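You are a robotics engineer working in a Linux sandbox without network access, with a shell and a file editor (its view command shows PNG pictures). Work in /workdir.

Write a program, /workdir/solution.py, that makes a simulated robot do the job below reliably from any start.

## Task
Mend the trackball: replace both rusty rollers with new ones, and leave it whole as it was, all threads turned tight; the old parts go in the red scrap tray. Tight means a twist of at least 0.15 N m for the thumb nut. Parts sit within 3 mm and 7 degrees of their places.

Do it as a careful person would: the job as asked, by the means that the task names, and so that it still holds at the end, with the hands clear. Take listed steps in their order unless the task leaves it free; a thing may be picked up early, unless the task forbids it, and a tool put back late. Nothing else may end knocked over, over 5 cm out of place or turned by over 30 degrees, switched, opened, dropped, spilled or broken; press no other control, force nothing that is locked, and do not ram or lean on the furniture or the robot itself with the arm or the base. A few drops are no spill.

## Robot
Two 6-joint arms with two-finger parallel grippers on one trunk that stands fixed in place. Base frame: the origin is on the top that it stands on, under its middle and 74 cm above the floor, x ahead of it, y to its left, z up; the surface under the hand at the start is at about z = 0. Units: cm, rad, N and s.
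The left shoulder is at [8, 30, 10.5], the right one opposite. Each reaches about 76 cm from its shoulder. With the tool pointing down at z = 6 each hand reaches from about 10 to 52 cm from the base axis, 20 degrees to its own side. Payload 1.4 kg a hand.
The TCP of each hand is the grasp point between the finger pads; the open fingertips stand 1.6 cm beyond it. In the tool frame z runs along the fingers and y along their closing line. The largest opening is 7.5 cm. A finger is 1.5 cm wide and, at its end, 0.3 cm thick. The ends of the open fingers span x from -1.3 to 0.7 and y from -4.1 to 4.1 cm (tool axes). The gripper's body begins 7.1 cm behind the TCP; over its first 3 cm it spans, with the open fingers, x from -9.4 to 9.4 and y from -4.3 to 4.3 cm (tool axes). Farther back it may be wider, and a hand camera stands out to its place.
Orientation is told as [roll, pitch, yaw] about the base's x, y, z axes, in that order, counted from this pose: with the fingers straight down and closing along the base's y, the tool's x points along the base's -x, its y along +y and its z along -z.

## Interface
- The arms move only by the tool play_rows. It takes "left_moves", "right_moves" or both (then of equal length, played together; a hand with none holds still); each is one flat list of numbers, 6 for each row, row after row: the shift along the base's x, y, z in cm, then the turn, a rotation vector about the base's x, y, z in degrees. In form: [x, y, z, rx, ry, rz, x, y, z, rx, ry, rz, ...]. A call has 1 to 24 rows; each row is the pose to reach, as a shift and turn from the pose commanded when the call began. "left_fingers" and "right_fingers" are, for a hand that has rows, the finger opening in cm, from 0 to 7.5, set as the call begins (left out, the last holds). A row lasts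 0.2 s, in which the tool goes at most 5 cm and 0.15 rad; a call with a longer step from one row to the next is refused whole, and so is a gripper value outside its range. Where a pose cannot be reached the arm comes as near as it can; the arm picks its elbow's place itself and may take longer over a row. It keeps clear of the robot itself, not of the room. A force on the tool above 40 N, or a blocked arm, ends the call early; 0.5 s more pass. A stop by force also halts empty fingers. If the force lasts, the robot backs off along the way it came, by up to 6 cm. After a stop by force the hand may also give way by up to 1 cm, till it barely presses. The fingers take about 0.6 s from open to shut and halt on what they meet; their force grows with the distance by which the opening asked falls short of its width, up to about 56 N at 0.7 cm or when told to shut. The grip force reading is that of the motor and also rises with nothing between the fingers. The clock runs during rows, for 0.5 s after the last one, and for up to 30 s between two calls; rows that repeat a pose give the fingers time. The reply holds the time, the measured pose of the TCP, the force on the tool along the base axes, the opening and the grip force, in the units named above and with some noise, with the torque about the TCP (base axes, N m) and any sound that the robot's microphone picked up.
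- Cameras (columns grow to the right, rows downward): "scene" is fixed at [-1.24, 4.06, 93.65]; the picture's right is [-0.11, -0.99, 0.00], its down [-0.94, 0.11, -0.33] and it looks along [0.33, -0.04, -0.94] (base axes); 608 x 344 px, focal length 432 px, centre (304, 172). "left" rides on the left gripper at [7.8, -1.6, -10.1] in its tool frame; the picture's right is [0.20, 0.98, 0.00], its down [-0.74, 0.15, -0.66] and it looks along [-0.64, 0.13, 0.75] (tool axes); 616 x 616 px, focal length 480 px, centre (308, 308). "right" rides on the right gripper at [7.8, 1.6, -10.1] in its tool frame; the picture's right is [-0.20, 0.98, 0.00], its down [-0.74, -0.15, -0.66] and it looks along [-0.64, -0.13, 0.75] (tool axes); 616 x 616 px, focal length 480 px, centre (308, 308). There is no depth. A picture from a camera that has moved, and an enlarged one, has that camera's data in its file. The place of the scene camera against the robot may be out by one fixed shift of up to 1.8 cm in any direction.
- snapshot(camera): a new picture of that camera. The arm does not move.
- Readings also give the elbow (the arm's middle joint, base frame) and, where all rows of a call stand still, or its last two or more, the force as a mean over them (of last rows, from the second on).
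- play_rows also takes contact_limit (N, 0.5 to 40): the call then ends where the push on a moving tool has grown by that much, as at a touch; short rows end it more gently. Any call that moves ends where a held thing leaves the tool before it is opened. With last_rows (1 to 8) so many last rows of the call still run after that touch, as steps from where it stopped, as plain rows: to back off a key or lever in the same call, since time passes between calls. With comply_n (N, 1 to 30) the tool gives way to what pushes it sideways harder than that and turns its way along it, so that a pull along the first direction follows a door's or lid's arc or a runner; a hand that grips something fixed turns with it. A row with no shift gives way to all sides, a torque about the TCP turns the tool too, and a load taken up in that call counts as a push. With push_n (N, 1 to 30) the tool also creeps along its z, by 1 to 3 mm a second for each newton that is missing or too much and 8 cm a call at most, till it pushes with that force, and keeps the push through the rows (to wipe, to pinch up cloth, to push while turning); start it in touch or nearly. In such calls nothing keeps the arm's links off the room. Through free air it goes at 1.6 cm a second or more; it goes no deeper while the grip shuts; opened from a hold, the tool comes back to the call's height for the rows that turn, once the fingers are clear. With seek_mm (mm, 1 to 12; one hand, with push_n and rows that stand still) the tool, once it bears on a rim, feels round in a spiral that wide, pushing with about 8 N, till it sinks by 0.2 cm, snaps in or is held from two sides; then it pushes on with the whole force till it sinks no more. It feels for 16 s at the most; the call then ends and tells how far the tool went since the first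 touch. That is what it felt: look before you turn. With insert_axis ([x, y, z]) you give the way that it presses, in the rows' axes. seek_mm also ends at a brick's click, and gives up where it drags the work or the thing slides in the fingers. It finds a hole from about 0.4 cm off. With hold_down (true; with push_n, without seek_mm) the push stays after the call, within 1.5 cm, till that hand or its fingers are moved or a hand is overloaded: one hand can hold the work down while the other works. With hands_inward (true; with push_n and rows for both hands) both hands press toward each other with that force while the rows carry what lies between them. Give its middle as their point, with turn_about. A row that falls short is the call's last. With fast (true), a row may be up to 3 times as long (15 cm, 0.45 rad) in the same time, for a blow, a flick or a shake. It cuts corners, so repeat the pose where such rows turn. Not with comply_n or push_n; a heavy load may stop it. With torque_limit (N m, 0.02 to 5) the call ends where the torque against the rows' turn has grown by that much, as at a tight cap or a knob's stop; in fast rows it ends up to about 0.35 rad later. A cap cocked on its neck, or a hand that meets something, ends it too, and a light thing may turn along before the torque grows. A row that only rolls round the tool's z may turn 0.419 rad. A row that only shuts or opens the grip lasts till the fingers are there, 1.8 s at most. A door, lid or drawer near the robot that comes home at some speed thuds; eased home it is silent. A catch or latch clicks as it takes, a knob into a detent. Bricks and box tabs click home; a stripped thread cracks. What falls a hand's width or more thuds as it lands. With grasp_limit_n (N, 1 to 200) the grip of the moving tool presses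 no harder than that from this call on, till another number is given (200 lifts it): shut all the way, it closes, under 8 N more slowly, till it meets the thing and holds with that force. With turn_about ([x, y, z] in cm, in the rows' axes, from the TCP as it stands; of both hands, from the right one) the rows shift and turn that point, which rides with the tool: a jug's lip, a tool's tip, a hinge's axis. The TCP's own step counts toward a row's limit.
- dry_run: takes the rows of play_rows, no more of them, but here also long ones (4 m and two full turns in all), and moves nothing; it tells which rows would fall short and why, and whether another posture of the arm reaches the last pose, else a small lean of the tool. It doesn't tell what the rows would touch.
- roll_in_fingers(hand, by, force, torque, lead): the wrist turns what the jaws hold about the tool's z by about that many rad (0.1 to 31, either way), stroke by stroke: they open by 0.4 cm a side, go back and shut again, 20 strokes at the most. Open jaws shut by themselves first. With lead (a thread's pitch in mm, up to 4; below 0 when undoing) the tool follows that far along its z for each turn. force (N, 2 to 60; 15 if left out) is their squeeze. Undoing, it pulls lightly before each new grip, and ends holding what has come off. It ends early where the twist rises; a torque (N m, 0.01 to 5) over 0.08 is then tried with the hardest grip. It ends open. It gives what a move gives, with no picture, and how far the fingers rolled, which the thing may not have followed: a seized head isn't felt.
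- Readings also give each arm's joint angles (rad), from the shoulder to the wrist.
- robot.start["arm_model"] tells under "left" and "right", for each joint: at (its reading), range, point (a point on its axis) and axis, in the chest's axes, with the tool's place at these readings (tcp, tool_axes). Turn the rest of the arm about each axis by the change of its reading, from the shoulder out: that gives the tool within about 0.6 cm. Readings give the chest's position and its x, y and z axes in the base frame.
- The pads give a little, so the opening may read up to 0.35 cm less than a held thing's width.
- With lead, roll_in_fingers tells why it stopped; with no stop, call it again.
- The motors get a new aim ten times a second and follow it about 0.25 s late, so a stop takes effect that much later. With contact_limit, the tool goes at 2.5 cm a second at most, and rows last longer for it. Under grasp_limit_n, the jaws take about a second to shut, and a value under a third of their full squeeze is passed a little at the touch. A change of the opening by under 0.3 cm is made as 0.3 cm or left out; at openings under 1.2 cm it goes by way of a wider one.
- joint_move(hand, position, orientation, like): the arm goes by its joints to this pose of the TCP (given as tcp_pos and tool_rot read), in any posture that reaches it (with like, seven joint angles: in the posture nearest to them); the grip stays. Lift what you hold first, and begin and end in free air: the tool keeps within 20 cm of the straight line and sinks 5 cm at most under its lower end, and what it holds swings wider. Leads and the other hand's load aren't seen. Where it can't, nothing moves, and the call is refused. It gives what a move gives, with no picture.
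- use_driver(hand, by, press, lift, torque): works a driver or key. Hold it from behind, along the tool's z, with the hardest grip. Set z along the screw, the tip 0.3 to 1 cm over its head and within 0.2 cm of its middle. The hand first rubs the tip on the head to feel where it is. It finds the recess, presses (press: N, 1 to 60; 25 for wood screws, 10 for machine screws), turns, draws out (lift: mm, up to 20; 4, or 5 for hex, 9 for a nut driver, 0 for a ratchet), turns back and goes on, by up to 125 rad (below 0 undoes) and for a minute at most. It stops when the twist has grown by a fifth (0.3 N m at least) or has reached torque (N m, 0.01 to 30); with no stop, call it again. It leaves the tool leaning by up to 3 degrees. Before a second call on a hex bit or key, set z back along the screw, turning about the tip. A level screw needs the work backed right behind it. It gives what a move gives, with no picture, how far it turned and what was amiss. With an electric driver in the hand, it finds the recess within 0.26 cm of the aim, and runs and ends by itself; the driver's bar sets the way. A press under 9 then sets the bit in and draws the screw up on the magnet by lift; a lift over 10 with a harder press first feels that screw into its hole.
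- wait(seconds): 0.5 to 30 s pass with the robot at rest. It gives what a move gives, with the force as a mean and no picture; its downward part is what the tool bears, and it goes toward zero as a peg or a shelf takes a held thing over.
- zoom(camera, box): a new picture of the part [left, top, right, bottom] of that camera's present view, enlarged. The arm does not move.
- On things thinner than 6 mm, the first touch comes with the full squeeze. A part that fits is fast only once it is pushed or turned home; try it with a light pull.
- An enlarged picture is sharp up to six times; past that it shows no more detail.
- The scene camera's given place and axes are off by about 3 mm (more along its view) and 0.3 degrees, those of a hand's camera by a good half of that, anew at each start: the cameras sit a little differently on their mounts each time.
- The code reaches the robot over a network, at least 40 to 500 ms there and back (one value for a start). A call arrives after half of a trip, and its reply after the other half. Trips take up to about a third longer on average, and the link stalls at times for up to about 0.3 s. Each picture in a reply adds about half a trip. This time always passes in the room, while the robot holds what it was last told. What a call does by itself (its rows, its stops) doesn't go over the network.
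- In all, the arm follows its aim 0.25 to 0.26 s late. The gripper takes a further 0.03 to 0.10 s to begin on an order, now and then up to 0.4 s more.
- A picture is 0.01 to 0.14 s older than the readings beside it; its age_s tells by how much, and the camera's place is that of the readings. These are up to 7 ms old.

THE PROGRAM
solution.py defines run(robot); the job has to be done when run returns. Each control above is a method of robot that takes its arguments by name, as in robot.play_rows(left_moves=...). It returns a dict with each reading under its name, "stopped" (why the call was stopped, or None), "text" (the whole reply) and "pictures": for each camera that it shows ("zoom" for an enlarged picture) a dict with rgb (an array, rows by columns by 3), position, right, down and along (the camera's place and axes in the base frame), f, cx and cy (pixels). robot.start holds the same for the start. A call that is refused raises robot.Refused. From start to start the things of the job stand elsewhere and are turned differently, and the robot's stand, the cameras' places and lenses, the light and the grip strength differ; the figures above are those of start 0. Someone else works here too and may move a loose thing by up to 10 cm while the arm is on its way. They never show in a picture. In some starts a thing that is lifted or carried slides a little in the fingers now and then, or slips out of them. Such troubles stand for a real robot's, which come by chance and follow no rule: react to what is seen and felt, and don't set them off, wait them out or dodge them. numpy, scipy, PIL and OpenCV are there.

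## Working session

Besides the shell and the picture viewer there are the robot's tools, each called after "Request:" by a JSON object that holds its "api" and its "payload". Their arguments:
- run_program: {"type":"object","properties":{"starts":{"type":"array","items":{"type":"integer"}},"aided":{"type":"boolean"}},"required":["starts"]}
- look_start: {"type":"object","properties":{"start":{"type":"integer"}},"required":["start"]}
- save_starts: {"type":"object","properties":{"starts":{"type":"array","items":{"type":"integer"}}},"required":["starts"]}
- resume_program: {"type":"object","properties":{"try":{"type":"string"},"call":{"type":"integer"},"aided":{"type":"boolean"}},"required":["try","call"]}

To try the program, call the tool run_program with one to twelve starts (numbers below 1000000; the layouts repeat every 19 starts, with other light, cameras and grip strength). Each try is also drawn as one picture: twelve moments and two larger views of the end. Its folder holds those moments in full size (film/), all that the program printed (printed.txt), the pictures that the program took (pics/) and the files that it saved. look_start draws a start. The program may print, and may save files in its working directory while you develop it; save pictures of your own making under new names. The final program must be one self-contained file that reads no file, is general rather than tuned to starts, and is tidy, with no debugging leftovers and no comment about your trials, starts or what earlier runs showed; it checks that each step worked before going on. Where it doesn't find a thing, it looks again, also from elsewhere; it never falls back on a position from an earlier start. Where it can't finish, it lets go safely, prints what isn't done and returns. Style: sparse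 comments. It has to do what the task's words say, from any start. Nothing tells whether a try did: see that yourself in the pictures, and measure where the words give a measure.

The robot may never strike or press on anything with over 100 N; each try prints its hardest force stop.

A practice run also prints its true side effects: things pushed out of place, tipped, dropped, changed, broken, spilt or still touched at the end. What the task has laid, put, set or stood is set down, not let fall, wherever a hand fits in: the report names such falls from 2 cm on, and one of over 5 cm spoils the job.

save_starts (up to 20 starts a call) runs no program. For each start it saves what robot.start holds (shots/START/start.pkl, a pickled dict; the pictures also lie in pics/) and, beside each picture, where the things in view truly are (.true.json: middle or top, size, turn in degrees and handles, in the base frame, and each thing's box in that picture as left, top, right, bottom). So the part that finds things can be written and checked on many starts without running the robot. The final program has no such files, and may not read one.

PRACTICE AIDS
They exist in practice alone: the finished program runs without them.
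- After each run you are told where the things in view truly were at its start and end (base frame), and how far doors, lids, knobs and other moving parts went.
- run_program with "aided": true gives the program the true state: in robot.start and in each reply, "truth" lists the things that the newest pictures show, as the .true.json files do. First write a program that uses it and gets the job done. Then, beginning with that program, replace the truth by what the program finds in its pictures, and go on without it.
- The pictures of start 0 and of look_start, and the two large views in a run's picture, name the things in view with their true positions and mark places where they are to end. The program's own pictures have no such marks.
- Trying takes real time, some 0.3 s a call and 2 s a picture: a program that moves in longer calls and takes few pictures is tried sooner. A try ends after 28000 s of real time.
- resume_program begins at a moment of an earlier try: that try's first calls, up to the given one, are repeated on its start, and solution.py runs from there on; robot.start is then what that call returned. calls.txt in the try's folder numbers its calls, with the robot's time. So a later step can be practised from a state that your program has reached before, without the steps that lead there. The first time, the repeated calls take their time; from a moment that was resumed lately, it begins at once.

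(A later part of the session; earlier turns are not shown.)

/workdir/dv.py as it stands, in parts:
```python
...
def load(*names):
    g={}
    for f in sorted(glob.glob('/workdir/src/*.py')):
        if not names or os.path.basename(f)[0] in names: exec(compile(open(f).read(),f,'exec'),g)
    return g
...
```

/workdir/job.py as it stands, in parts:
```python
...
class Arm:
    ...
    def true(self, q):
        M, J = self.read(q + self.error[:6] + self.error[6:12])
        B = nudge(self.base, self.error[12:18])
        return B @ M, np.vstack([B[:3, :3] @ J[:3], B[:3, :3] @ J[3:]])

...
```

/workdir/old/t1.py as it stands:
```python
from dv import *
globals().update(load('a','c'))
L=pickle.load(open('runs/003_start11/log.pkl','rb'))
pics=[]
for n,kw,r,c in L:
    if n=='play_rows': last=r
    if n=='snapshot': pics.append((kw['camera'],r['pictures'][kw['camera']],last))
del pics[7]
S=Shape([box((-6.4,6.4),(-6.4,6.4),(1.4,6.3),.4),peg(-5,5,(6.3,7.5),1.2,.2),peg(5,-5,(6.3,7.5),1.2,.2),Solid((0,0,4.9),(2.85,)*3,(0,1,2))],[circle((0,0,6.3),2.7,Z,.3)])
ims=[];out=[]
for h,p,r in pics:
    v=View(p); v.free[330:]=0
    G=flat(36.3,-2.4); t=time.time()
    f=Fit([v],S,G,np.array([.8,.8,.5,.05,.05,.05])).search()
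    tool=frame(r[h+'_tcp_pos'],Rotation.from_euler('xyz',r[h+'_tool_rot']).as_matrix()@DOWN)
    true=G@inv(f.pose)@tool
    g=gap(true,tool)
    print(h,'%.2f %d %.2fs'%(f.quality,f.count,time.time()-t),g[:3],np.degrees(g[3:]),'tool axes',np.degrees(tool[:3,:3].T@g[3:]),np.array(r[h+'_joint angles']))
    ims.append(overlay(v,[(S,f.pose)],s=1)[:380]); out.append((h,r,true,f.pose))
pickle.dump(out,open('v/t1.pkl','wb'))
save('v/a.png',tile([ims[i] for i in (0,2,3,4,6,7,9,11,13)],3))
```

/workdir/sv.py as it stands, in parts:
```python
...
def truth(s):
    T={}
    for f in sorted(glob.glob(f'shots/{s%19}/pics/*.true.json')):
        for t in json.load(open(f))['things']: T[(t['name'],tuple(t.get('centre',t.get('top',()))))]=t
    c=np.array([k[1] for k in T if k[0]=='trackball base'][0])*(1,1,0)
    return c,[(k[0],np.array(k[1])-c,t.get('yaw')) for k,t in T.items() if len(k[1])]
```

```bash
cd /workdir; cat src/d_arm.py; cat harness.py; cat dv.py
```

```text
# ---------------------------------------------------------------- arms

JOINTS = [0, 1, 3, 4, 5, 6]
FRICTION = np.array([4.0, 10.0, 6.0, 4.5, 5.0, 4.5]) * 1e-3
PLAY = np.array([2.0, 4.0, 3.0, 3.0, 3.0, 3.0]) * 1e-3


def read_tool(reply, hand):
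    return frame(reply[hand + "_tcp_pos"], Rotation.from_euler("xyz", reply[hand + "_tool_rot"]).as_matrix() @ DOWN)


def lever(r):
    """Turns a shift and turn about one point into those about a point r from it."""
    A = np.eye(6)
    A[:3, 3:] = np.cross(np.eye(3), r).T
    return A


def root(covariance):
    value, axes = np.linalg.eigh(covariance)
    return axes * np.sqrt(np.maximum(value, 1e-12))


class Arm:
    """One arm, commanded in the trackball's frame. A filter learns from pictures how its readings err."""

    def __init__(self, robot, hand):
        self.robot, self.hand, self.reply = robot, hand, robot.start
        model, chest = robot.start["arm_model"][hand], robot.start
        body = frame(chest["chest position"], np.array(chest["chest axes"]).T)
        self.zero, self.range = np.array(model["at"])[JOINTS], np.array(model["range"])[JOINTS]
        self.points = apply(body, model["point"])[JOINTS]
        self.axes = unit(np.array(model["axis"])[JOINTS] @ body[:3, :3].T)
        self.home = body @ frame(model["tcp"], Rotation.from_matrix(np.array(model["tool_axes"]).T).as_matrix())
        self.q = self.invert(read_tool(robot.start, hand), self.zero, self.read)
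        self.aim, self.way = self.q.copy(), np.zeros(6)
        self.lag = np.array([-FRICTION, FRICTION])
        self.stated_mount = inv(read_tool(robot.start, hand)) @ View(robot.start["pictures"][hand]).pose
        self.mount, self.base = self.stated_mount, np.eye(4)
        # errors: lasting joint offsets, passing ones, the stand's place, the camera's mount
        self.error = np.zeros(24)
        self.doubt = np.diag(np.r_[0.025, 0.025, 0.03, 0.04, 0.05, 0.05, PLAY,
                                   1.0, 1.0, 0.2, 0.003, 0.003, 0.01, [0.06] * 3, [0.003] * 3] ** 2)

    @property
    def width(self):
        return self.reply[self.hand + "_width"]

    @property
    def shoulder(self):
        return apply(nudge(self.base, self.error[12:18]), self.points[0])

    def read(self, q):
        """The tool's pose as the motors tell it, and its Jacobian."""
        M, axes, points = np.eye(4), [], []
        for axis, point, angle in zip(self.axes, self.points, q - self.zero):
            axes.append(M[:3, :3] @ axis), points.append(apply(M, point))
            R = turn(axis * angle)
            M = M @ frame(point - R @ point, R)
        M = M @ self.home
        return M, np.vstack([np.cross(axes, M[:3, 3] - points).T, np.transpose(axes)])

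    def true(self, q):
        M, J = self.read(q + self.error[:6] + self.error[6:12])
        B = nudge(self.base, self.error[12:18])
        return B @ M, np.vstack([B[:3, :3] @ J[:3], B[:3, :3] @ J[3:]])

    @property
    def tool(self):
        return self.true(self.q)[0]

    @property
    def lens(self):
        return nudge(self.mount, self.error[18:])

    @staticmethod
    def invert(goal, q, model):
        weight = np.array([1, 1, 1, 20, 20, 20])
        for _ in range(30):
            M, J = model(q)
            e, J = gap(goal, M) * weight, J * weight[:, None]
            if norm(e) < 2e-3:
                return q
            step = np.linalg.solve(J.T @ J + 0.3 * np.eye(6), J.T @ e)
            q = q + step * min(1, 0.4 / np.abs(step).max())
        return None

    def solve(self, goal, margin=0.025):
        """Joint angles that bring the tool to the goal, or None."""
        B = inv(nudge(self.base, self.error[12:18])) @ goal
        out = heading(B[:3, 3] - self.points[0])
        q = self.zero.copy()
        q[0] += out * self.axes[0, 2]
        q[5] += wrap(heading(B[:3, 1]) - np.pi / 2 - out) * self.axes[5, 2]
        q = self.invert(goal, q, self.true)
        if q is not None and np.all((q > self.range[:, 0] + margin) & (q < self.range[:, 1] - margin)):
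            return q

    def outward(self, point):
        return heading(np.asarray(point[:2]) - self.shoulder[:2])

    def upright(self, point, yaw, least=0, most=40, margin=0.04):
        """The tool's pose at a point, leant outward no more than the wrist needs, or None."""
        for lean in range(least, most + 1, 2):
            M = frame(point, pointing(yaw, rad(lean), self.outward(point)))
            if self.solve(M, margin) is not None:
                return M

    def note(self, reply):
        self.reply = reply
        self.moved_to(self.invert(read_tool(reply, self.hand), self.aim, self.read))
        return reply

    def moved_to(self, q):
        keep = np.ones(24)
        keep[6:12] = np.exp(-norm((q - self.q) * (1, 1, 1, 1, 1, 0.3)) / 0.25)
        self.error *= keep
        self.doubt *= np.outer(keep, keep)
        self.doubt[6:12, 6:12] += np.diag(PLAY ** 2 * (1 - keep[6:12] ** 2))
        self.q = q

    def send(self, aims, opening=None, **options):
        """Plays joint aims as rows, split where a step is too long."""
        poses, last, stride = [], self.aim, 3 if options.get("fast") else 1
        for aim in aims:
            d = gap(self.read(aim)[0], self.read(last)[0])
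            n = int(max(norm(d[:3]) / 4.8, norm(d[3:]) / 0.147) / stride) + 1
            poses += [last + (aim - last) * (k + 1) / n for k in range(n)]
            last = aim
        if opening is not None:
            options[self.hand + "_fingers"] = float(np.clip(opening, 0, 7.5))
        for k in range(0, len(poses), 24):
            origin = self.read(self.aim)[0]
            rows = np.array([gap(self.read(q)[0], origin) for q in poses[k:k + 24]])
            rows[:, 3:] = np.degrees(rows[:, 3:])
            reply = self.robot.play_rows(**{self.hand + "_moves": rows.ravel().tolist()}, **options)
            self.aim = poses[k:k + 24][-1]
            self.note(reply)
            if reply["stopped"] or "out of reach" in reply["text"]:
                self.aim = self.q.copy()
                return False
        return True

    def follow(self, path, learn=True, **options):
        """Leads the joints along a path, with each aim ahead by what friction takes."""
        steps = np.diff([self.q] + list(path), axis=0)
        aims, way = [], np.zeros(6)
        for q, step in zip(path, steps):
            way = np.where(np.abs(step) > 3e-4, np.sign(step), way)
            aims.append(q + np.where(way > 0, self.lag[1], np.where(way < 0, self.lag[0], self.lag.mean(0))))
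        done = self.send(aims, **options)
        if done and learn:
            for j in np.flatnonzero(np.abs(steps.sum(0)) > 0.015):
                side = int(way[j] > 0)
                self.lag[side, j] += 0.3 * np.clip(self.aim[j] - self.q[j] - self.lag[side, j], -0.006, 0.006)
        self.way = np.where(way != 0, way, self.way)
        return done

    def line(self, goal, step=2.0):
        start = self.tool
        d = gap(goal, start)
        n = int(max(norm(d[:3]) / step, norm(d[3:]) / 0.13)) + 1
        path = [self.q]
        for k in range(n):
            path.append(self.invert(nudge(start, d * (k + 1) / n), path[-1], self.true))
            if path[-1] is None:
                raise Mishap("a place is out of the arm's reach")
        return [np.clip(q, self.range[:, 0] + 0.012, self.range[:, 1] - 0.012) for q in path[1:]]

    def slide(self, goal, step=2.0, **options):
        return self.follow(self.line(goal, step), **options)

    def swing(self, goal, step=3.5, **options):
        q = self.solve(goal, 0.012)
        if q is None:
            raise Mishap("a place is out of the arm's reach")
        d = gap(goal, self.tool)
        n = int(max(norm(d[:3]) / step, np.abs(q - self.q).max() / 0.12)) + 1
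        return self.follow([self.q + (q - self.q) * (k + 1) / n for k in range(n)], **options)

    def settle(self, goal, within=0.04, tries=5):
        """Trims the tool's place, mostly with the wrist, whose friction leaves the finest steps."""
        push = np.zeros(6)
        for _ in range(tries):
            M, J = self.true(self.q)
            e = gap(goal, M)
            if norm(e[:3] * (1, 1, 0.3)) < within and norm(e[3:]) < 0.02:
                break
            weight = np.array([1, 1, 0.3, 2, 2, 2])
            free = np.ones(6, bool)
            for _ in range(2):
                step = np.zeros(6)
                step[free] = np.linalg.lstsq(J[:, free] * weight[:, None], e * weight, rcond=None)[0]
                free &= np.abs(step) > (0.003, 0.005, 0.004, 0, 0, 0.005)
            way = np.sign(step) * (np.abs(step) > 8e-4)
            push = np.where(way == np.sign(push), push + 0.7 * step, 1e-6 * way)
            aim = self.q + step + push + np.where(way > 0, self.lag[1], np.where(way < 0, self.lag[0], self.lag.mean(0)))
            self.send([np.clip(aim, self.range[:, 0] + 0.004, self.range[:, 1] - 0.004)])
        return gap(goal, self.tool)

    def grip(self, opening, force=200):
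        self.send([self.aim] * 2, opening, grasp_limit_n=force)
        return self.width

    def look(self):
        view = View(self.robot.snapshot(camera=self.hand)["pictures"][self.hand])
        self.moved_to(self.invert(view.pose @ inv(self.stated_mount), self.q, self.read))
        view.pose = self.lens
        view.free[int(0.78 * view.size[1]):] = 0
        for side in (-1, 1):
            P = finger_points(self.width, side)
            heel = np.array([(0.7, 2.3, -5), (0.7, 0, -5), (-5.5, 0, -5), (0.7, 2.3, -7), (0.7, 0, -7), (-5.5, 0, -7)])
            heel = (heel + (0, self.width / 2, 0)) * (1, side, 1)
            for part in (P[[0, 1, 3, 4, 5, 6, 7, 8]], np.vstack([P[[1, 2, 4, 7]], heel])):
                hull = cv2.convexHull(np.rint(view.project(part)).astype(np.int32))
                cv2.fillConvexPoly(view.free, hull, 0)
                cv2.polylines(view.free, [hull], True, 0, 7)
        view.pose = self.tool @ self.lens
        return view

    def find_mount(self, picture):
        """Measures where the camera sits, from the open fingers in its picture."""
        view = View(picture)
        view.pose = self.stated_mount
        fit = Fit([view], fingers(self.width), np.eye(4), np.r_[[0.2] * 3, [0.002] * 3]).search()
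        self.mount = inv(fit.pose) @ self.stated_mount
        return fit.quality

    def sensitivity(self):
        """How the scene seems to shift and turn about its origin with each of the errors."""
        M, J = self.true(self.q)
        eye = (M @ self.lens)[:3, 3]
        J = lever(-M[:3, 3]) @ J
        return -np.c_[J, J, lever(-self.base[:3, 3]), lever(-eye) @ np.kron(np.eye(2), M[:3, :3])]

    def sight(self, view, shape, least=0.3):
        """Fits a fixed shape in the view and corrects the arm and the view by it. None if it isn't seen."""
        H = self.sensitivity()
        expected = H @ self.doubt @ H.T
        loose = expected + np.diag(np.r_[[0.05] * 3, [0.002] * 3] ** 2)
        fit = Fit([view], shape, np.eye(4), root(loose))
        if norm(loose[:3, :3]) < 0.3 ** 2:
            fit.refine()
        if fit.__dict__.get("quality", 0) < least + 0.15:
            fit = Fit([view], shape, np.eye(4), root(2 * loose)).search()
        if fit.quality < least or fit.count < 40:
            return None
        prior = inv(fit.slack @ fit.slack.T)
        learnt = inv(fit.covariance) - prior
        noise = inv(learnt + 1e-3 * prior)
        seen = noise @ inv(fit.covariance) @ gap(fit.pose, np.eye(4))
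        gain = self.doubt @ H.T @ inv(expected + noise)
        self.error += gain @ seen
        self.doubt = (np.eye(24) - gain @ H) @ self.doubt
        view.pose = self.tool @ self.lens
        return fit
import pickle, numpy as np, cv2, os, sys, time, zlib
import job, dv
np.set_printoptions(precision=2,suppress=True,linewidth=170)
class Rec:
    """Wraps the robot: counts calls, keeps replies."""
    def __init__(s,robot,n=0):
        s.r=robot; s.start=robot.start; s.Refused=robot.Refused; s.n=n; s.log=[]
    def __getattr__(s,name):
        f=getattr(s.r,name)
        def call(**kw):
            s.n+=1
            t=time.time(); r=f(**kw); r['wall']=time.time()-t
            s.log.append((s.n,name,kw,{k:v for k,v in r.items() if k!='pictures'}))
            ex=[l for l in r['text'].split('\n') if not l.startswith(('left_','right_','chest','time')) and 'allow a turn' not in l]
            if name not in('snapshot','zoom') and (ex or r['stopped']): print('   #%d'%s.n,name,r['stopped'],' | '.join(ex)[:400])
            return r
        return call
    def __reduce__(s): return (int,())
REC=[None]
def keep(tag,**things):
    for t in things.values():
        for v in (t if isinstance(t,(list,tuple)) else [t]):
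            if isinstance(v,job.View): v.maps={}
    def strip(v):
        if isinstance(v,job.View):
            return dict(view=1,png=cv2.imencode('.png',v.rgb)[1],f=v.f,middle=v.middle,pose=v.pose.copy(),free=cv2.imencode('.png',v.free)[1],screens=[(s,M) for s,M,_ in v.screens.items])
        if isinstance(v,(list,tuple)): return [strip(x) for x in v]
        return v
    pickle.dump({k:strip(v) for k,v in things.items()},open('k%04d_%s.pkl'%(REC[0].n,tag),'wb'))
def unstrip(v):
    if isinstance(v,dict) and 'png' in v:
        P=v['pose']; w=job.View(dict(rgb=cv2.imdecode(v['png'],-1),f=v['f'],cx=v['middle'][0]+.5,cy=v['middle'][1]+.5,position=P[:3,3],right=P[:3,0],down=P[:3,1],along=P[:3,2]))
        w.free=cv2.imdecode(v['free'],-1); w.screens=job.Group(v['screens']); return w
    if isinstance(v,list): return [unstrip(x) for x in v]
    return v
def fetch(path): return {k:unstrip(v) for k,v in pickle.load(open(path,'rb')).items()}
def checkpoint(name,state):
    pickle.dump((REC[0].n,state),open('cp_%s.pkl'%name,'wb')); print('CHECKPOINT',name,'call',REC[0].n)
def restore(path,robot):
    n,state=pickle.load(open(path,'rb')); REC[0]=Rec(robot,n); return state
import pickle,glob,json,time,sys,os
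def load(*names):
    g={}
    for f in sorted(glob.glob('/workdir/src/*.py')):
        if not names or os.path.basename(f)[0] in names: exec(compile(open(f).read(),f,'exec'),g)
    return g
import cv2, numpy as np
def overlay(view,items,s=2,crop=None,rad=.9):
    im=cv2.resize(view.rgb,None,fx=s,fy=s,interpolation=cv2.INTER_CUBIC)
    cols=[(0,255,0),(255,0,255),(255,255,0),(0,255,255),(255,0,0)]
    for k,(shape,M) in enumerate(items):
        E=view.edges(shape,M)
        for u in view.project(E[:,:3]@M[:3,:3].T+M[:3,3]):
            cv2.circle(im,tuple(((u+.5)*s*16-8).astype(int)),int(16*rad),cols[k%5],-1,cv2.LINE_AA,4)
    cs,_=cv2.findContours(cv2.resize(1-view.free,None,fx=s,fy=s,interpolation=cv2.INTER_NEAREST),cv2.RETR_LIST,cv2.CHAIN_APPROX_NONE)
    cv2.drawContours(im,cs,-1,(255,0,0),1)
    if crop is not None: im=im[int(crop[1]*s):int(crop[3]*s),int(crop[0]*s):int(crop[2]*s)]
    return im
def save(n,im): cv2.imwrite(n,np.ascontiguousarray(im[...,::-1]))
def tile(ims,cols,w=None):
    if w: ims=[cv2.resize(i,(w,int(i.shape[0]*w/i.shape[1])),interpolation=cv2.INTER_AREA) for i in ims]
    h=max(i.shape[0] for i in ims); w=max(i.shape[1] for i in ims)
    M=np.zeros((h*((len(ims)+cols-1)//cols),w*cols,3),np.uint8)
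    for k,i in enumerate(ims): M[k//cols*h:k//cols*h+i.shape[0],k%cols*w:k%cols*w+i.shape[1]]=i
    return M
def label(im,t):
    im=np.ascontiguousarray(im); cv2.putText(im,t,(4,16),cv2.FONT_HERSHEY_SIMPLEX,.5,(0,0,0),3); cv2.putText(im,t,(4,16),cv2.FONT_HERSHEY_SIMPLEX,.5,(255,255,0),1); return im
np.set_printoptions(precision=2,suppress=True,linewidth=170)
def plot(series,w=560,h=170,title=''):
    im=np.full((h,w,3),255,np.uint8); cols=[(0,0,0),(220,0,0),(0,140,0),(0,0,220),(200,0,200),(0,160,160)]
    lo=min(np.min(s) for s in series); hi=max(np.max(s) for s in series)+1e-9
    for k,s in enumerate(series):
        P=np.c_[np.linspace(5,w-5,len(s)),h-5-(np.array(s)-lo)/(hi-lo)*(h-25)].astype(np.int32)
        cv2.polylines(im,[P],False,cols[k%6],1,cv2.LINE_AA)
        for p in P: cv2.circle(im,tuple(p),2,cols[k%6],-1)
    cv2.putText(im,'%s [%.3g, %.3g]'%(title,lo,hi),(4,14),cv2.FONT_HERSHEY_SIMPLEX,.45,(0,0,0),1); return im
def bundle(g,build,p0,sig,obs,reaches=(4,3,2,2,2),verbose=True):
    """obs: list of [view, pose, slack(6), extra]; build(params, extra)->Shape. Edge points are matched by index."""
    nudge,apply,inv=g['nudge'],g['apply'],np.linalg.inv
    names=list(p0); p=np.array([p0[k] for k in names],float); P0=p.copy(); s=np.array([sig.get(k,.1) if isinstance(sig,dict) else sig for k in names])
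    G0=[o[1].copy() for o in obs]; U=[np.zeros(6) for o in obs]
    def alledges(sh,eye): return np.vstack(sh.lines+[e for so in sh.solids if so.step for e in so.edges(eye)])
    for reach in reaches:
        S=np.diag(1/s**2); b=-(p-P0)/s**2; keep=[]; qs=[]
        for i,o in enumerate(obs):
            v,M,sl,ex=o; eye=apply(inv(M),v.pose[:3,3]); sh=build(dict(zip(names,p)),ex); E=alledges(sh,eye)
            ok=v.shows(v.project(apply(M,E[:,:3])))
            if sh.solids: ok&=~sh.hides(eye,E[:,:3])
            for other,N in v.screens: ok&=~other.hides(apply(inv(N),v.pose[:3,3]),apply(inv(N)@M,E[:,:3]))
            if ok.sum()<5: keep.append(None); continue
            uv,n=v.normals(E[ok],M); d,w=v.offsets(uv,n,reach); qs.append(np.mean(w*np.exp(-.5*(d/1.2)**2)))
            Jp=[]
            for k in range(len(p)):
                for eps in (1e-5,-1e-5):
                    pp=p.copy(); pp[k]+=eps; E2=alledges(build(dict(zip(names,pp)),ex),eye)
                    if len(E2)==len(E): break
                Jp.append(((v.project(apply(M,E2[ok,:3]))-uv)*n).sum(1)/eps if len(E2)==len(E) else 0*d)
            Jp=np.array(Jp).T
            Jx=np.array([((v.project(apply(nudge(M,np.eye(6)[k]*1e-5),E[ok,:3]))-uv)*n).sum(1)/1e-5*sl[k] for k in range(6)]).T
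            k=.5*w/(1+(d/(.5*reach))**2)**2
            A=Jx.T@(Jx*k[:,None])+np.eye(6); B=Jx.T@(Jp*k[:,None]); c=Jx.T@(k*d)-U[i]; Ai=inv(A)
            S+=Jp.T@(Jp*k[:,None])-B.T@Ai@B; b+=Jp.T@(k*d)-B.T@Ai@c; keep.append((Ai,B,c))
        dp=np.linalg.solve(S,b); p+=dp
        for i,o in enumerate(obs):
            if keep[i]: Ai,B,c=keep[i]; U[i]+=Ai@(c-B@dp); o[1]=nudge(G0[i],U[i]*o[2])
    sd=np.sqrt(np.diag(inv(S)))
    if verbose: print('quality %.3f'%np.mean(qs),', '.join('%s=%.3f(%.3f)'%(k,a,b) for k,a,b in zip(names,p,sd)))
    return dict(zip(names,p)),[u*o[2] for u,o in zip(U,obs)]
```

```bash
cd /workdir; cat old/exp.py; echo ------; cat runs/007_start11/solution.py; echo -----; cat runs/011_start11/solution.py; ls runs; cat sv.py t1.py
```

```text
from harness import *
from job import *
def pitched(yaw,pitch): return pointing(yaw,pitch,yaw)
def plan_stroke(a,p):
    o=a.outward(p); best=None
    for pitch in range(0,22,3):
        ys=o+np.arange(-14,15)*.13
        ok=[all(a.solve(frame(np.add(p,(0,0,dz)),pitched(y,rad(pitch))),.04) is not None for dz in (0.8,)) for y in ys]
        i=j=14
        if not ok[14]: continue
        while i>0 and ok[i-1]: i-=1
        while j<28 and ok[j+1]: j+=1
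        sc=ys[j]-ys[i]-.06*pitch
        if best is None or sc>best[0]: best=(sc,rad(pitch),ys[i],ys[j])
    return best[1:]
def arc(a,p,pitch,y0,y1,rise=0,step=.13,hold=0,**k):
    n=int(abs(y1-y0)/step)+1; path=[a.q]
    for i in range(1,n+1):
        path.append(a.invert(frame(np.add(p,(0,0,rise*i/n)),pitched(y0+(y1-y0)*i/n,pitch)),path[-1],a.true))
    return a.follow([a.q]*hold+path[1:],learn=False,**k)
def see(a,S,tag='see'):
    v=a.look(); t0=a.tool; f=a.sight(v,S); keep(tag,view=v,q=a.q,way=a.way,hand=a.hand,tool=a.tool)
    print('sight',f and ('%.2f'%f.quality,f.count),'moved',gap(a.tool,t0)*np.r_[1,1,1,57,57,57]); return v
def ft(a): return 'F %s T %s w %s g %s'%(a.reply[a.hand+'_wrist_force'],a.reply[a.hand+'_ft_torque'],a.width,a.reply[a.hand+'_gripper_force'])
BARS=[box((-.8*s,3.15*s),(4.25*s,5.15*s),(6.3,7.3),.25) for s in (1,-1)]
COVER=Shape([box((-6.4,6.4),(-6.4,6.4),(4,6.3),.35)]+BARS,[circle((0,0,6.3),2.75,Z,.3)])
def up(M,z): return nudge(M,np.r_[0,0,z,0,0,0])
def resume(path,robot):
    arms=restore('/workdir/runs/'+path,robot)
    for a in arms.values(): a.robot=REC[0]
    return arms,REC[0]
def roller(step=.15):
    return Shape([rod((-1.2,1.2),.7,step),rod((1.2,1.7),.8,step),rod((-1.7,-1.2),.8,step),rod((-2.9,-1.7),.3,step),rod((-3.1,-2.9),1.3,step)])
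ROLLER=roller()
SEATS=[flat(3.35,0,3.6,np.pi/2),flat(0,3.35,3.6,0)]
WALLS=[box((-6.4,6.4),(s*6,s*6.4),(1.4,4)) for s in(1,-1)]+[box((s*6,s*6.4),(-6.4,6.4),(1.4,4)) for s in(1,-1)]
BASE=Shape(WALLS+[peg(*s,(2,5.97),.67,.2) for s in STUDS]+[peg(*s,(5.97,6.83),.29,.12) for s in STUDS],[square(6.4,4,.35),square(6,4,.35),square(6,2,.35),square(6.4,1.4,.35)])
RING=Shape([peg(9,14,(1.4,2.22),1.89,.2)],[circle((9,14,2.22),1.49,Z,.2)])
def ballat(p): return Shape([Solid(p,[2.86]*3,(0,1,2),.25)])
------
import sys; sys.path.insert(0,'/workdir')
from exp import *
def run(robot):
    arms=restore('/workdir/runs/005_start11/cp_nut0.pkl',robot); R=REC[0]
    for a in arms.values(): a.robot=R
    t=time.time()
    for h,k,step in (('left',0,.3),('right',1,.42)):
        a=arms[h]; p=np.r_[STUDS[k],8.05]; S=closed_case((1,) if k==0 else ())
        if k==1:
            o=a.outward((0,0)); u=np.array([np.cos(o),np.sin(o),0]); S2=closed_case((1,))
            a.swing(a.upright(-14*u+Z*16,o,10))
            for back,z,yaw in ((5,16,0),(3,14,.8),(3,14,-.8)):
                a.swing(a.upright(-back*u+Z*z,o+yaw,6)); see(a,S2)
            G=a.upright(p+2*Z,o); a.swing(G,opening=3.6); a.settle(G); see(a,S2); a.slide(a.upright(p,o),.7)
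        pitch,y0,y1=plan_stroke(a,p); print(pitch,y0,y1); z=0
        for i in range(16):
            y=heading(a.tool[:3,1])-np.pi/2; y=y0+wrap(y-y0-1.8)+1.8
            arc(a,p+Z*z,pitch,y,y0,step=.42,hold=1,fast=True,opening=3.6,grasp_limit_n=200)
            G=frame(p+Z*z,pitched(y0,pitch)); e=gap(G,a.tool)
            if i%3==0 or z>.4:
                v=see(a,S); f=Fit([v],NUT,flat(*STUDS[k],LID_Z+z),np.array([.03,.03,.2,.01,.01,.001])).search(); z=f.pose[2,3]-LID_Z
                print('  nut',gap(f.pose,flat(*STUDS[k],LID_Z)),f.quality)
            ye=y1 if z<.45 else y0+1.5
            arc(a,p+Z*z,pitch,y0,ye,.05,step=step,hold=2,fast=True,opening=1.6 if i==0 else 2.05); z+=(ye-y0)/62.8
            print(i,'back',e[:3],'turned',gap(frame(p+Z*z,pitched(ye,pitch)),a.tool),ft(a),a.reply['time'],int(time.time()-t))
            if z>.4:
                T0=a.tool; a.slide(nudge(T0,np.r_[0,0,.4,0,0,0]),learn=False); up=gap(a.tool,T0); print('  pull at',z,up,ft(a))
                if up[2]>.3:
                    a.slide(nudge(T0,np.r_[0,0,.7,0,0,0]),learn=False); up=gap(a.tool,T0); print('  pull2',up,ft(a))
                    if up[2]>.55: break
                a.slide(T0,learn=False)
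        a.slide(nudge(a.tool,np.r_[0,0,2,0,0,0])); see(a,S,'lifted')
        p=np.array([-11,(1-2*k)*14,11.]); a.swing(a.upright(p,a.outward(p)))
        p[2]=1.4+1.75; a.slide(a.upright(p,a.outward(p))); print('put',gap(frame(p),a.tool)[:3],ft(a)); a.grip(4); keep('put',view=a.look())
        p[2]=14; a.slide(a.upright(p,a.outward(p)))
        p=np.array([-6,(1-2*k)*28,15.]); a.swing(a.upright(p,a.outward(p)),opening=7.5)
    checkpoint('nutsoff',arms)
    pickle.dump(R.log,open('log.pkl','wb'))
-----
import sys; sys.path.insert(0,'/workdir')
from exp import *
def run(robot):
    arms,R=resume('008_start11/cp_open.pkl',robot)
    a=arms['left']; S=BASE+RING+ballat((0,0,4.92))
    G=a.upright((0,0,4.92+.95),rad(-45),6); print(G)
    a.swing(a.upright((0,0,11),rad(-45)),opening=7.0); a.slide(up(G,3.5)); see(a,S); a.settle(up(G,3.5),.08); a.slide(G,.7); print(a.settle(G)); see(a,S)
    a.grip(0,25); a.grip(0,25); print(ft(a)); T0=a.tool
    a.slide(up(T0,5.2),1.5); v=a.look(); S=BASE+RING
    f=Fit([v],BALL,frame(apply(a.tool@inv(T0),(0,0,4.92))),np.r_[[.3]*3,[1e-4]*3]).search(); print('ball',f.quality,apply(inv(a.tool),f.pose[:3,3]),apply(inv(T0),(0,0,4.92))); keep('ball',view=v,pose=f.pose)
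    held=apply(inv(a.tool),f.pose[:3,3])
    P=frame(T0[:3,3]+(9,14,4.66-4.92),T0[:3,:3])
    a.slide(up(P,5.2)); a.slide(up(P,1.5)); v=a.look(); v.screens=[(BALL,frame(apply(a.tool,held)))]; f=a.sight(v,S); print(f and (f.quality,f.count)); keep('ball',view=v)
    a.slide(P,.5); print(gap(P,a.tool),ft(a)); a.grip(7.0); a.slide(up(P,5)); S=BASE+RING+ballat((9,14,4.65)); see(a,S)
    a.swing(a.upright((-6,24,15),0))
    a=arms['right']
    for k,yaw in ((0,np.pi/2),(1,0)):
        c=apply(SEATS[k],(0,0,0))
        G=frame(c+(0,0,1.0),pitched(yaw,rad(10))); print(k,[a.solve(up(G,z)) is not None for z in (0,2,4,6)])
        a.swing(a.upright(c+(0,0,7),yaw),opening=2.6); see(a,S,'seat'); a.slide(up(G,2.2)); see(a,S,'seat'); a.settle(up(G,2.2)); a.slide(G,.7); print(a.settle(G)); see(a,S,'seat')
        a.grip(0,25); print(ft(a)); T0=a.tool; held=inv(T0)@SEATS[k]
        a.slide(up(T0,1),.5); print(ft(a)); a.slide(up(T0,4.5),1.); v=a.look(); keep('held',view=v,pose=a.tool@held,tool=a.tool)
        P=frame((8.5+(k-.5)*4,-23+(k-.5)*6,1.8+1.2+1.0),pitched(0 if k else np.pi/2,rad(10)))
        a.slide(up(P,5)); a.slide(P,1.); a.grip(2.6); keep('tray',view=a.look()); a.slide(up(P,6))
    a.grip(7.5)
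    for p,y in (((3.35,0,7),90),((3.35,0,7),150),((2,3,7),30),((1,3.35,7),0),((0,3.35,7),-55)):
        a.swing(a.upright(np.add(p,(0,0,2)),rad(y))); see(a,S,'empty')
    a.swing(a.upright((-8,-26,15),0))
    checkpoint('empty',arms)
002_start11
003_start11
004_start11
004_start3
005_start11
006_start11
007_start11
008_start11
009_start20
009_start25
009_start28
009_start36
010_start19
010_start21
010_start22
010_start23
010_start24
010_start26
010_start27
010_start29
010_start30
010_start31
010_start32
010_start33
011_start11
from exp import *
import glob,json,re
def runs(): return {int(re.search(r'start(\d+)',f)[1]):f for f in glob.glob('runs/0[01][09]_start*/k*_survey.pkl')}
def truth(s):
    T={}
    for f in sorted(glob.glob(f'shots/{s%19}/pics/*.true.json')):
        for t in json.load(open(f))['things']: T[(t['name'],tuple(t.get('centre',t.get('top',()))))]=t
    c=np.array([k[1] for k in T if k[0]=='trackball base'][0])*(1,1,0)
    return c,[(k[0],np.array(k[1])-c,t.get('yaw')) for k,t in T.items() if len(k[1])]
from sv import *
FIX=WHOLE.shape
def allowed(P): return (P[:,0]<15.5)&(P[:,0]>-30)&(abs(P[:,1])<42)&(abs(P[:,:2]).max(1)>6.4)
for s,f in sorted(runs().items()):
    d=fetch(f); c,T=truth(s); v=d['scene']; t=time.time()
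    fits=detect(v,WHOLE,lambda P:np.zeros(len(P)),lambda P:(P[:,0]>15)&(P[:,0]<52)&(abs(P[:,1])<30))
    print(s,'%.1fs'%(time.time()-t),[('%.2f'%f.quality,round(gap(f.pose,frame(c))[5],2).item()) for f in fits],end=' ')
    B=inv(max(fits,key=lambda f:f.quality).pose); t=time.time()
    for v in d['tiles']: v.pose=B@v.pose
    f=Fit(d['tiles'],FIX,HERE,np.r_[.2,.2,.3,.004,.004,.004]).refine((5,3,2))
    for v in d['tiles']: v.pose=inv(f.pose)@v.pose; v.screens=FIX
    print('tiles %.2f %.1fs'%(f.quality,time.time()-t),end=' ')
    for part,name,mid in ((NEW,'new roller',(-.7,0,0)),(TRAY,'scrap tray',(0,0,1.25))):
        t=time.time(); tr=np.array([x[1] for x in T if x[0]==name]); out={}
        for v in d['tiles']:
            for f in detect(v,part,ground,allowed):
                p=apply(f.pose,mid); e=norm(tr-p,axis=1); k=e.argmin() if e.min()<1.5 else tuple(np.round(p[:2]).astype(int).tolist())
                out.setdefault(str(k),[]).append('%.2f/%.2f'%(f.quality,e.min()))
        print('\n     ',name,'%.1fs'%(time.time()-t),' | '.join(k+': '+' '.join(sorted(x)[::-1][:4]) for k,x in sorted(out.items())),end='')
    print()
```

View /workdir/start0/pics/000_scene.png

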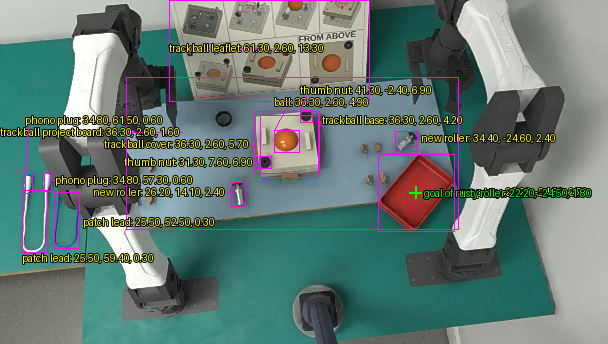

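```bash
cd /workdir; cat > t3.py <<'E'
from sv import *
for s in range(19):
    c,T=truth(s)
    print(s,c[:2],' '.join('%s(%.1f,%.1f,%.1f;%s)'%(n[:4],*p,y) for n,p,y in T if n in('new roller','scrap tray')), [ (n,np.round(p[:2]).tolist()) for n,p,y in T if not n.startswith(('new','scrap','trackball','thumb','ball','rusty'))])
E
python t3.py; python - <<'E'
import json
print(json.dumps(json.load(open('/workdir/shots/3/pics/000_scene.true.json')))[:2500])
E
```

```text
0 [36.3  2.6] new (-10.1,11.5,2.4;5.0) new (-1.9,-27.2,2.4;-56.0) scra(-14.1,-27.1,2.7;-48.0) [('red scrap tray', [-14.0, -27.0]), ('patch lead', [-11.0, 50.0]), ('phono plug', [-2.0, 55.0]), ('phono plug', [-2.0, 59.0]), ('patch lead', [-11.0, 57.0])]
1 [31.3  7.6] new (-10.0,-27.1,2.5;-147.0) new (-12.3,-7.4,2.4;-11.0) scra(8.5,-23.0,2.7;-90.0) [('red scrap tray', [8.0, -23.0])]
2 [31.3  7.6] new (9.9,-5.3,2.4;99.0) new (-22.0,-13.0,1.1;-143.0) scra(8.5,-23.0,2.7;-90.0) [('red scrap tray', [8.0, -23.0]), ('monitor plug', [-1.0, 48.0]), ('monitor plug', [-1.0, 52.0]), ('patch lead', [-11.0, 50.0])]
3 [36.3  2.6] new (-12.5,-1.0,2.4;78.0) new (-10.8,-29.3,2.4;-58.0) scra(8.5,-23.0,2.7;-90.0) [('red scrap tray', [8.0, -23.0]), ('patch lead', [-11.0, 50.0]), ('phono plug', [-2.0, 55.0]), ('phono plug', [-2.0, 59.0]), ('patch lead', [-11.0, 57.0])]
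4 [31.3  7.6] new (-14.0,-16.3,2.4;-104.0) new (-1.9,-10.2,2.4;-148.0) scra(6.9,-22.2,2.7;-81.0) [('red scrap tray', [7.0, -22.0]), ('monitor plug', [-1.0, 52.0]), ('patch lead', [-11.0, 50.0]), ('phono plug', [-2.0, 55.0]), ('phono plug', [-2.0, 59.0]), ('patch lead', [-11.0, 57.0])]
5 [31.3 -2.4] new (10.3,-1.5,2.4;112.0) new (3.5,-11.1,2.5;94.0) scra(8.5,-23.0,2.7;-90.0) [('red scrap tray', [8.0, -23.0])]
6 [31.3  7.6] new (-12.4,6.8,2.4;143.0) new (-6.7,-22.4,2.5;-76.0) scra(8.5,-23.0,2.7;-90.0) [('red scrap tray', [8.0, -23.0]), ('monitor plug', [-1.0, 48.0])]
7 [31.3  7.6] new (-12.6,-0.8,2.4;152.0) new (-10.1,6.9,2.4;106.0) scra(8.5,-23.0,2.7;-90.0) [('red scrap tray', [8.0, -23.0]), ('monitor plug', [-1.0, 48.0]), ('monitor plug', [-1.0, 52.0]), ('patch lead', [-11.0, 50.0]), ('phono plug', [-2.0, 55.0]), ('phono plug', [-2.0, 59.0])]
8 [31.3  7.6] new (-12.9,-28.5,2.4;-141.0) new (-13.0,-1.2,2.4;-130.0) scra(6.7,-21.3,2.7;-79.0) [('red scrap tray', [7.0, -21.0]), ('monitor plug', [-1.0, 48.0]), ('monitor plug', [-1.0, 52.0]), ('patch lead', [-11.0, 50.0]), ('phono plug', [-2.0, 55.0]), ('phono plug', [-2.0, 59.0])]
9 [31.3  7.6] new (-7.1,-17.7,2.5;-133.0) new (-14.1,4.2,2.2;-162.0) scra(8.5,-23.0,2.7;-90.0) [('red scrap tray', [8.0, -23.0]), ('monitor plug', [-1.0, 48.0])]
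10 [36.3  7.6] new (-13.8,-1.5,2.3;-23.0) new (-20.3,-19.8,1.1;-127.0) scra(8.5,-23.0,2.7;-90.0) [('red scrap tray', [8.0, -23.0]), ('monitor plug', [-1.0, 48.0]), ('monitor plug', [-1.0, 52.0]), ('patch lead', [-11.0, 50.0]), ('phono plug', [-2.0, 55.0]), ('phono plug', [-2.0, 59.0])]
11 [36.3 -2.4] new (-5.5,11.6,2.4;80.0) new (-16.2,-13.2,1.8;132.0) scra(8.5,-23.0,2.7;-90.0) [('red scrap tray', [8.0, -23.0]), ('monitor plug', [-1.0, 48.0]), ('monitor plug', [-1.0, 52.0]), ('patch lead', [-11.0, 50.0]), ('phono plug', [-2.0, 55.0]), ('phono plug', [-2.0, 59.0]), ('patch lead', [-11.0, 57.0])]
12 [36.3  2.6] new (-16.2,-16.2,1.8;-136.0) new (-5.9,-29.7,2.4;155.0) scra(5.8,-18.1,2.7;100.0) [('red scrap tray', [6.0, -18.0])]
13 [36.3  7.6] new (-16.9,-15.0,1.7;-138.0) new (-12.1,-25.5,2.4;-14.0) scra(8.5,-23.0,2.7;-90.0) [('red scrap tray', [8.0, -23.0]), ('monitor plug', [-1.0, 52.0]), ('patch lead', [-11.0, 50.0]), ('phono plug', [-2.0, 55.0]), ('phono plug', [-2.0, 59.0]), ('patch lead', [-11.0, 57.0])]
14 [36.3  7.6] new (-14.2,-21.6,2.4;-101.0) new (-5.0,-15.8,2.4;51.0) scra(8.5,-23.0,2.7;-90.0) [('red scrap tray', [8.0, -23.0]), ('monitor plug', [-1.0, 52.0]), ('patch lead', [-11.0, 50.0]), ('phono plug', [-2.0, 55.0]), ('phono plug', [-2.0, 59.0]), ('patch lead', [-11.0, 57.0])]
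15 [31.3  7.6] new (1.6,11.0,2.4;-33.0) new (-19.7,0.6,1.1;-146.0) scra(8.5,-23.0,2.7;-90.0) [('red scrap tray', [8.0, -23.0]), ('patch lead', [-11.0, 50.0]), ('phono plug', [-2.0, 59.0]), ('patch lead', [-11.0, 57.0])]
16 [36.3 -2.4] new (-16.5,-4.4,1.8;150.0) new (-4.1,-26.5,2.4;-41.0) scra(7.6,-22.4,2.7;103.0) [('red scrap tray', [8.0, -22.0]), ('monitor plug', [-1.0, 48.0]), ('monitor plug', [-1.0, 52.0]), ('patch lead', [-11.0, 50.0]), ('phono plug', [-2.0, 55.0]), ('phono plug', [-2.0, 59.0]), ('patch lead', [-11.0, 57.0])]
17 [36.3  7.6] new (-11.6,-5.5,2.4;42.0) scra(8.5,-23.0,2.7;-90.0) []
18 [31.3  7.6] new (-13.7,-0.6,2.2;168.0) new (1.1,-10.6,2.4;-4.0) scra(-1.5,-29.2,2.7;-1.0) [('red scrap tray', [-2.0, -29.0]), ('patch lead', [-11.0, 50.0]), ('phono plug', [-2.0, 55.0]), ('phono plug', [-2.0, 59.0]), ('patch lead', [-11.0, 57.0])]
{"time_s": 0.0, "things": [{"name": "new roller", "centre": [23.8, 1.6, 2.4], "size": [4.8, 2.6, 2.6], "yaw": 78.0, "tilt": 13, "foot_top_z": [0.7, 4.2], "box": [284, 181, 305, 193]}, {"name": "new roller", "centre": [25.5, -26.7, 2.4], "size": [4.8, 2.6, 2.6], "yaw": -58.0, "tilt": 13, "foot_top_z": [0.7, 4.2], "box": [401, 173, 423, 191]}, {"name": "ball", "centre": [36.3, 2.6, 4.9], "size": [5.7, 5.7, 5.7], "yaw": -90.0, "tilt": 1, "foot_top_z": [1.9, 7.8], "box": [280, 124, 303, 145]}, {"name": "trackball cover", "centre": [36.3, 2.6, 5.7], "size": [12.8, 12.8, 3.4], "yaw": -90.0, "tilt": 0, "foot_top_z": [4.0, 7.4], "box": [264, 108, 318, 162]}, {"name": "thumb nut", "centre": [31.3, 7.6, 6.9], "size": [2.4, 2.4, 1.2], "yaw": -90.0, "tilt": 0, "foot_top_z": [6.3, 7.5], "box": [264, 148, 275, 159]}, {"name": "thumb nut", "centre": [41.3, -2.4, 6.9], "size": [2.4, 2.4, 1.2], "yaw": -90.0, "tilt": 0, "foot_top_z": [6.3, 7.5], "box":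 [307, 108, 318, 119]}, {"name": "red scrap tray", "top": [44.8, -20.4, 1.8], "size": [14.0, 9.0], "yaw": 90.0}, {"name": "scrap tray", "centre": [44.8, -20.4, 2.7], "size": [15.0, 10.0, 2.5], "yaw": -90.0, "tilt": 0, "foot_top_z": [1.4, 3.9], "box": [353, 86, 415, 127]}, {"name": "trackball base", "centre": [36.3, 2.6, 4.2], "size": [12.8, 12.8, 5.5], "yaw": -90.0, "tilt": 0, "foot_top_z": [1.4, 6.9], "box": [265, 113, 318, 165]}, {"name": "trackball project board", "centre": [36.3, 2.6, 1.6], "size": [74.0, 30.0, 3.2], "yaw": -90.0, "tilt": 0, "foot_top_z": [0.0, 3.2], "box": [143, 82, 442, 201]}, {"name": "patch lead", "centre": [25.5, 52.5, 0.3], "corners": [[20.1, 54.4, 0.2], [19.9, 50.9, 0.2], [32.7, 50.3, 0.6], [32.7, 54.5, 0.6]], "top_z": 0.6, "box": [79, 187, 96, 206]}, {"name": "phono plug", "centre": [34.8, 57.3, 0.6], "size": [1.2, 1.2, 4.5], "yaw": -90.0, "tilt": 90, "foot_top_z": [0.0, 1.2], "box": [72, 135, 79, 145]}, {"name": "trackball leaflet", "centre": [62.4, 3.5, 13.3], "size": [42.0, 19.3, 26.5], "yaw": -91.0, "tilt": 0, "foot_top_z": [0.0, 26.5], "box": [193, 0, 383, 81]}, {"name": "phono plug", "centre": [34.8, 61.5, 0.6], "size": [1.2, 1.2, 4.5], "yaw": -90.0, "tilt": 90, "foot_top_z": [0.0, 1.2], "box": [55, 134, 62, 152]}, {"name": "patch lead", "centre": [25.5, 59.4, 0.3], "corners": [[19.8, 61.0, 0.2], [19.6, 57.7, 0.2], [32.7, 57.3, 0.6], [32.7, 61.5, 0.6]], "top_z": 0.6, "box": [52, 152, 74, 206]}]}
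```

```bash
cd /workdir; cat solution.py; sed -n 1,60p runs/011_start11/printed.txt; cat mont.py; ls v | head -80
```

```text
import sys; sys.path.insert(0,'/workdir')
from exp import *
def run(robot):
    arms,R=resume('008_start11/cp_open.pkl',robot)
    a=arms['left']; S=BASE+RING+ballat((0,0,4.92))
    G=a.upright((0,0,4.92+.95),rad(-45),6); print(G)
    a.swing(a.upright((0,0,11),rad(-45)),opening=7.0); a.slide(up(G,3.5)); see(a,S); a.settle(up(G,3.5),.08); a.slide(G,.7); print(a.settle(G)); see(a,S)
    a.grip(0,25); a.grip(0,25); print(ft(a)); T0=a.tool
    a.slide(up(T0,5.2),1.5); v=a.look(); S=BASE+RING
    f=Fit([v],BALL,frame(apply(a.tool@inv(T0),(0,0,4.92))),np.r_[[.3]*3,[1e-4]*3]).search(); print('ball',f.quality,apply(inv(a.tool),f.pose[:3,3]),apply(inv(T0),(0,0,4.92))); keep('ball',view=v,pose=f.pose)
    held=apply(inv(a.tool),f.pose[:3,3])
    P=frame(T0[:3,3]+(9,14,4.66-4.92),T0[:3,:3])
    a.slide(up(P,5.2)); a.slide(up(P,1.5)); v=a.look(); v.screens=[(BALL,frame(apply(a.tool,held)))]; f=a.sight(v,S); print(f and (f.quality,f.count)); keep('ball',view=v)
    a.slide(P,.5); print(gap(P,a.tool),ft(a)); a.grip(7.0); a.slide(up(P,5)); S=BASE+RING+ballat((9,14,4.65)); see(a,S)
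    a.swing(a.upright((-6,24,15),0))
    a=arms['right']
    for k,yaw in ((0,np.pi/2),(1,0)):
        c=apply(SEATS[k],(0,0,0))
        G=frame(c+(0,0,1.0),pitched(yaw,rad(10))); print(k,[a.solve(up(G,z)) is not None for z in (0,2,4,6)])
        a.swing(a.upright(c+(0,0,7),yaw),opening=2.6); see(a,S,'seat'); a.slide(up(G,2.2)); see(a,S,'seat'); a.settle(up(G,2.2)); a.slide(G,.7); print(a.settle(G)); see(a,S,'seat')
        a.grip(0,25); print(ft(a)); T0=a.tool; held=inv(T0)@SEATS[k]
        a.slide(up(T0,1),.5); print(ft(a)); a.slide(up(T0,4.5),1.); v=a.look(); keep('held',view=v,pose=a.tool@held,tool=a.tool)
        P=frame((8.5+(k-.5)*4,-23+(k-.5)*6,1.8+1.2+1.0),pitched(0 if k else np.pi/2,rad(10)))
        a.slide(up(P,5)); a.slide(P,1.); a.grip(2.6); keep('tray',view=a.look()); a.slide(up(P,6))
    a.grip(7.5)
    for p,y in (((3.35,0,7),90),((3.35,0,7),150),((2,3,7),30),((1,3.35,7),0),((0,3.35,7),-55)):
        a.swing(a.upright(np.add(p,(0,0,2)),rad(y))); see(a,S,'empty')
    a.swing(a.upright((-8,-26,15),0))
    checkpoint('empty',arms)
[[-0.7   0.71  0.07  0.  ]
 [ 0.7   0.71 -0.08  0.  ]
 [-0.1  -0.   -0.99  5.87]
 [ 0.    0.    0.    1.  ]]
sight ('0.73', 457) moved [ 0.05  0.09 -0.15  0.23  0.03  0.02]
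[ 0.06  0.07 -0.07  0.   -0.    0.  ]
sight ('0.67', 431) moved [ 0.01 -0.01 -0.   -0.01 -0.05 -0.17]
F [-3.5, 3.7, -0.1] T [-0.03, -0.05, 0.06] w 5.63 g 20.9
ball 0.8137764430728087 [ 0.02 -0.07  1.12] [-0.01 -0.    1.09]
(np.float64(0.706036781547411), 125)
[ 0.   -0.05 -0.14 -0.   -0.   -0.  ] F [8.5, -3.3, 3.1] T [0.06, 0.06, 0.06] w 5.63 g 20.8
sight ('0.72', 193) moved [ 0.   -0.03  0.05 -0.15 -0.03  0.11]
0 [True, True, True, True]
sight ('0.68', 427) moved [-0.03 -0.06 -0.08 -0.1   0.23 -0.09]
sight ('0.61', 337) moved [-0.11 -0.03 -0.08 -0.21  0.11  0.1 ]
[-0.12 -0.16 -0.18  0.    0.   -0.01]
sight ('0.60', 263) moved [ 0.02 -0.08  0.01 -0.06  0.   -0.12]
F [-1.3, -1.6, -0.8] T [0.04, 0.06, -0.02] w 1.3 g 24.0
F [-2.8, -3.7, -2.7] T [0.0, -0.06, 0.01] w 1.3 g 23.4
1 [True, True, True, True]
sight ('0.71', 429) moved [ 0.09 -0.08 -0.07 -0.11  0.   -0.09]
sight ('0.63', 442) moved [-0.03 -0.04 -0.11 -0.1   0.18  0.03]
[-0.02 -0.06  0.11  0.    0.   -0.  ]
sight ('0.59', 395) moved [ 0.03 -0.06 -0.04 -0.05  0.06 -0.02]
F [0.5, 0.7, -0.1] T [-0.05, 0.03, 0.01] w 1.46 g 22.1
F [-1.1, -1.4, -2.9] T [0.02, 0.0, 0.01] w 1.46 g 22.2
sight ('0.67', 438) moved [ 0.01 -0.07 -0.1  -0.11  0.14 -0.18]
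sight ('0.63', 570) moved [ 0.   -0.07 -0.08 -0.15  0.14 -0.17]
sight ('0.68', 343) moved [-0.1   0.06 -0.05 -0.03  0.14  0.17]
sight ('0.71', 275) moved [-0.03  0.04 -0.07 -0.02  0.06  0.1 ]
sight ('0.70', 543) moved [-0.02  0.04  0.02  0.07 -0.02  0.07]
CHECKPOINT empty call 285
import sys
from PIL import Image, ImageDraw
# usage: mont.py out cols width files...
out,cols,w=sys.argv[1],int(sys.argv[2]),int(sys.argv[3]); fs=sys.argv[4:]
ims=[Image.open(f).convert('RGB') for f in fs]
ims=[im.resize((w,int(im.height*w/im.width)),Image.LANCZOS) for im in ims]
rows=[ims[i:i+cols] for i in range(0,len(ims),cols)]
H=sum(max(i.height for i in r) for r in rows)
M=Image.new('RGB',(w*cols,H)); y=0; k=0; D=ImageDraw.Draw(M)
for r in rows:
    for j,im in enumerate(r):
        M.paste(im,(j*w,y)); D.text((j*w+3,y+2),fs[k].split('/')[-1][:-4],fill=(255,255,0)); k+=1
    y+=max(i.height for i in r)
M.save(out)
a.png
b.png
m0.png
m1.png
open.png
ring.png
scenes.png
t1.pkl
```

```bash
cd /workdir; ls runs/011_start11 runs/011_start11/pics | head -80; cat runs/011_start11/calls.txt | tail -20; python - <<'E'
import glob,cv2,pickle,numpy as np,dv
E
```

```text
runs/011_start11:
calls.txt
cp_empty.pkl
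film
film.png
k0200_see.pkl
k0211_see.pkl
k0215_ball.pkl
k0218_ball.pkl
k0222_see.pkl
k0225_seat.pkl
k0227_seat.pkl
k0239_seat.pkl
k0243_held.pkl
k0247_tray.pkl
k0250_seat.pkl
k0252_seat.pkl
k0264_seat.pkl
k0268_held.pkl
k0272_tray.pkl
k0276_empty.pkl
k0278_empty.pkl
k0280_empty.pkl
k0282_empty.pkl
k0284_empty.pkl
pics
printed.txt
solution.py

runs/011_start11/pics:
235_zoom.json
235_zoom.png
238_left.json
238_left.png
249_left.json
249_left.png
254_left.json
254_left.png
257_left.json
257_left.png
261_left.json
261_left.png
264_right.json
264_right.png
267_right.json
267_right.png
279_right.json
279_right.png
283_right.json
283_right.png
288_right.json
288_right.png
291_right.json
291_right.png
293_right.json
293_right.png
306_right.json
306_right.png
310_right.json
310_right.png
314_right.json
314_right.png
319_right.json
319_right.png
321_right.json
321_right.png
323_right.json
323_right.png
325_right.json
325_right.png
327_right.json
327_right.png
266 357.5 s play_rows
267 358.9 s play_rows
268 359.0 s snapshot
269 362.3 s play_rows
270 363.9 s play_rows
271 365.1 s play_rows
272 365.2 s snapshot
273 366.6 s play_rows
274 368.1 s play_rows
275 372.5 s play_rows
276 372.6 s snapshot
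277 375.1 s play_rows
278 375.2 s snapshot
279 379.5 s play_rows
280 379.6 s snapshot
281 381.3 s play_rows
282 381.4 s snapshot
283 383.7 s play_rows
284 383.8 s snapshot
285 387.3 s play_rows
```

```bash
cd /workdir; P=runs/011_start11/pics; python mont.py v/a.png 4 400 $P/249_left.png $P/257_left.png $P/267_right.png $P/279_right.png $P/283_right.png $P/288_right.png $P/293_right.png $P/306_right.png $P/310_right.png $P/314_right.png $P/319_right.png $P/327_right.png
```

```text
(no output)
```

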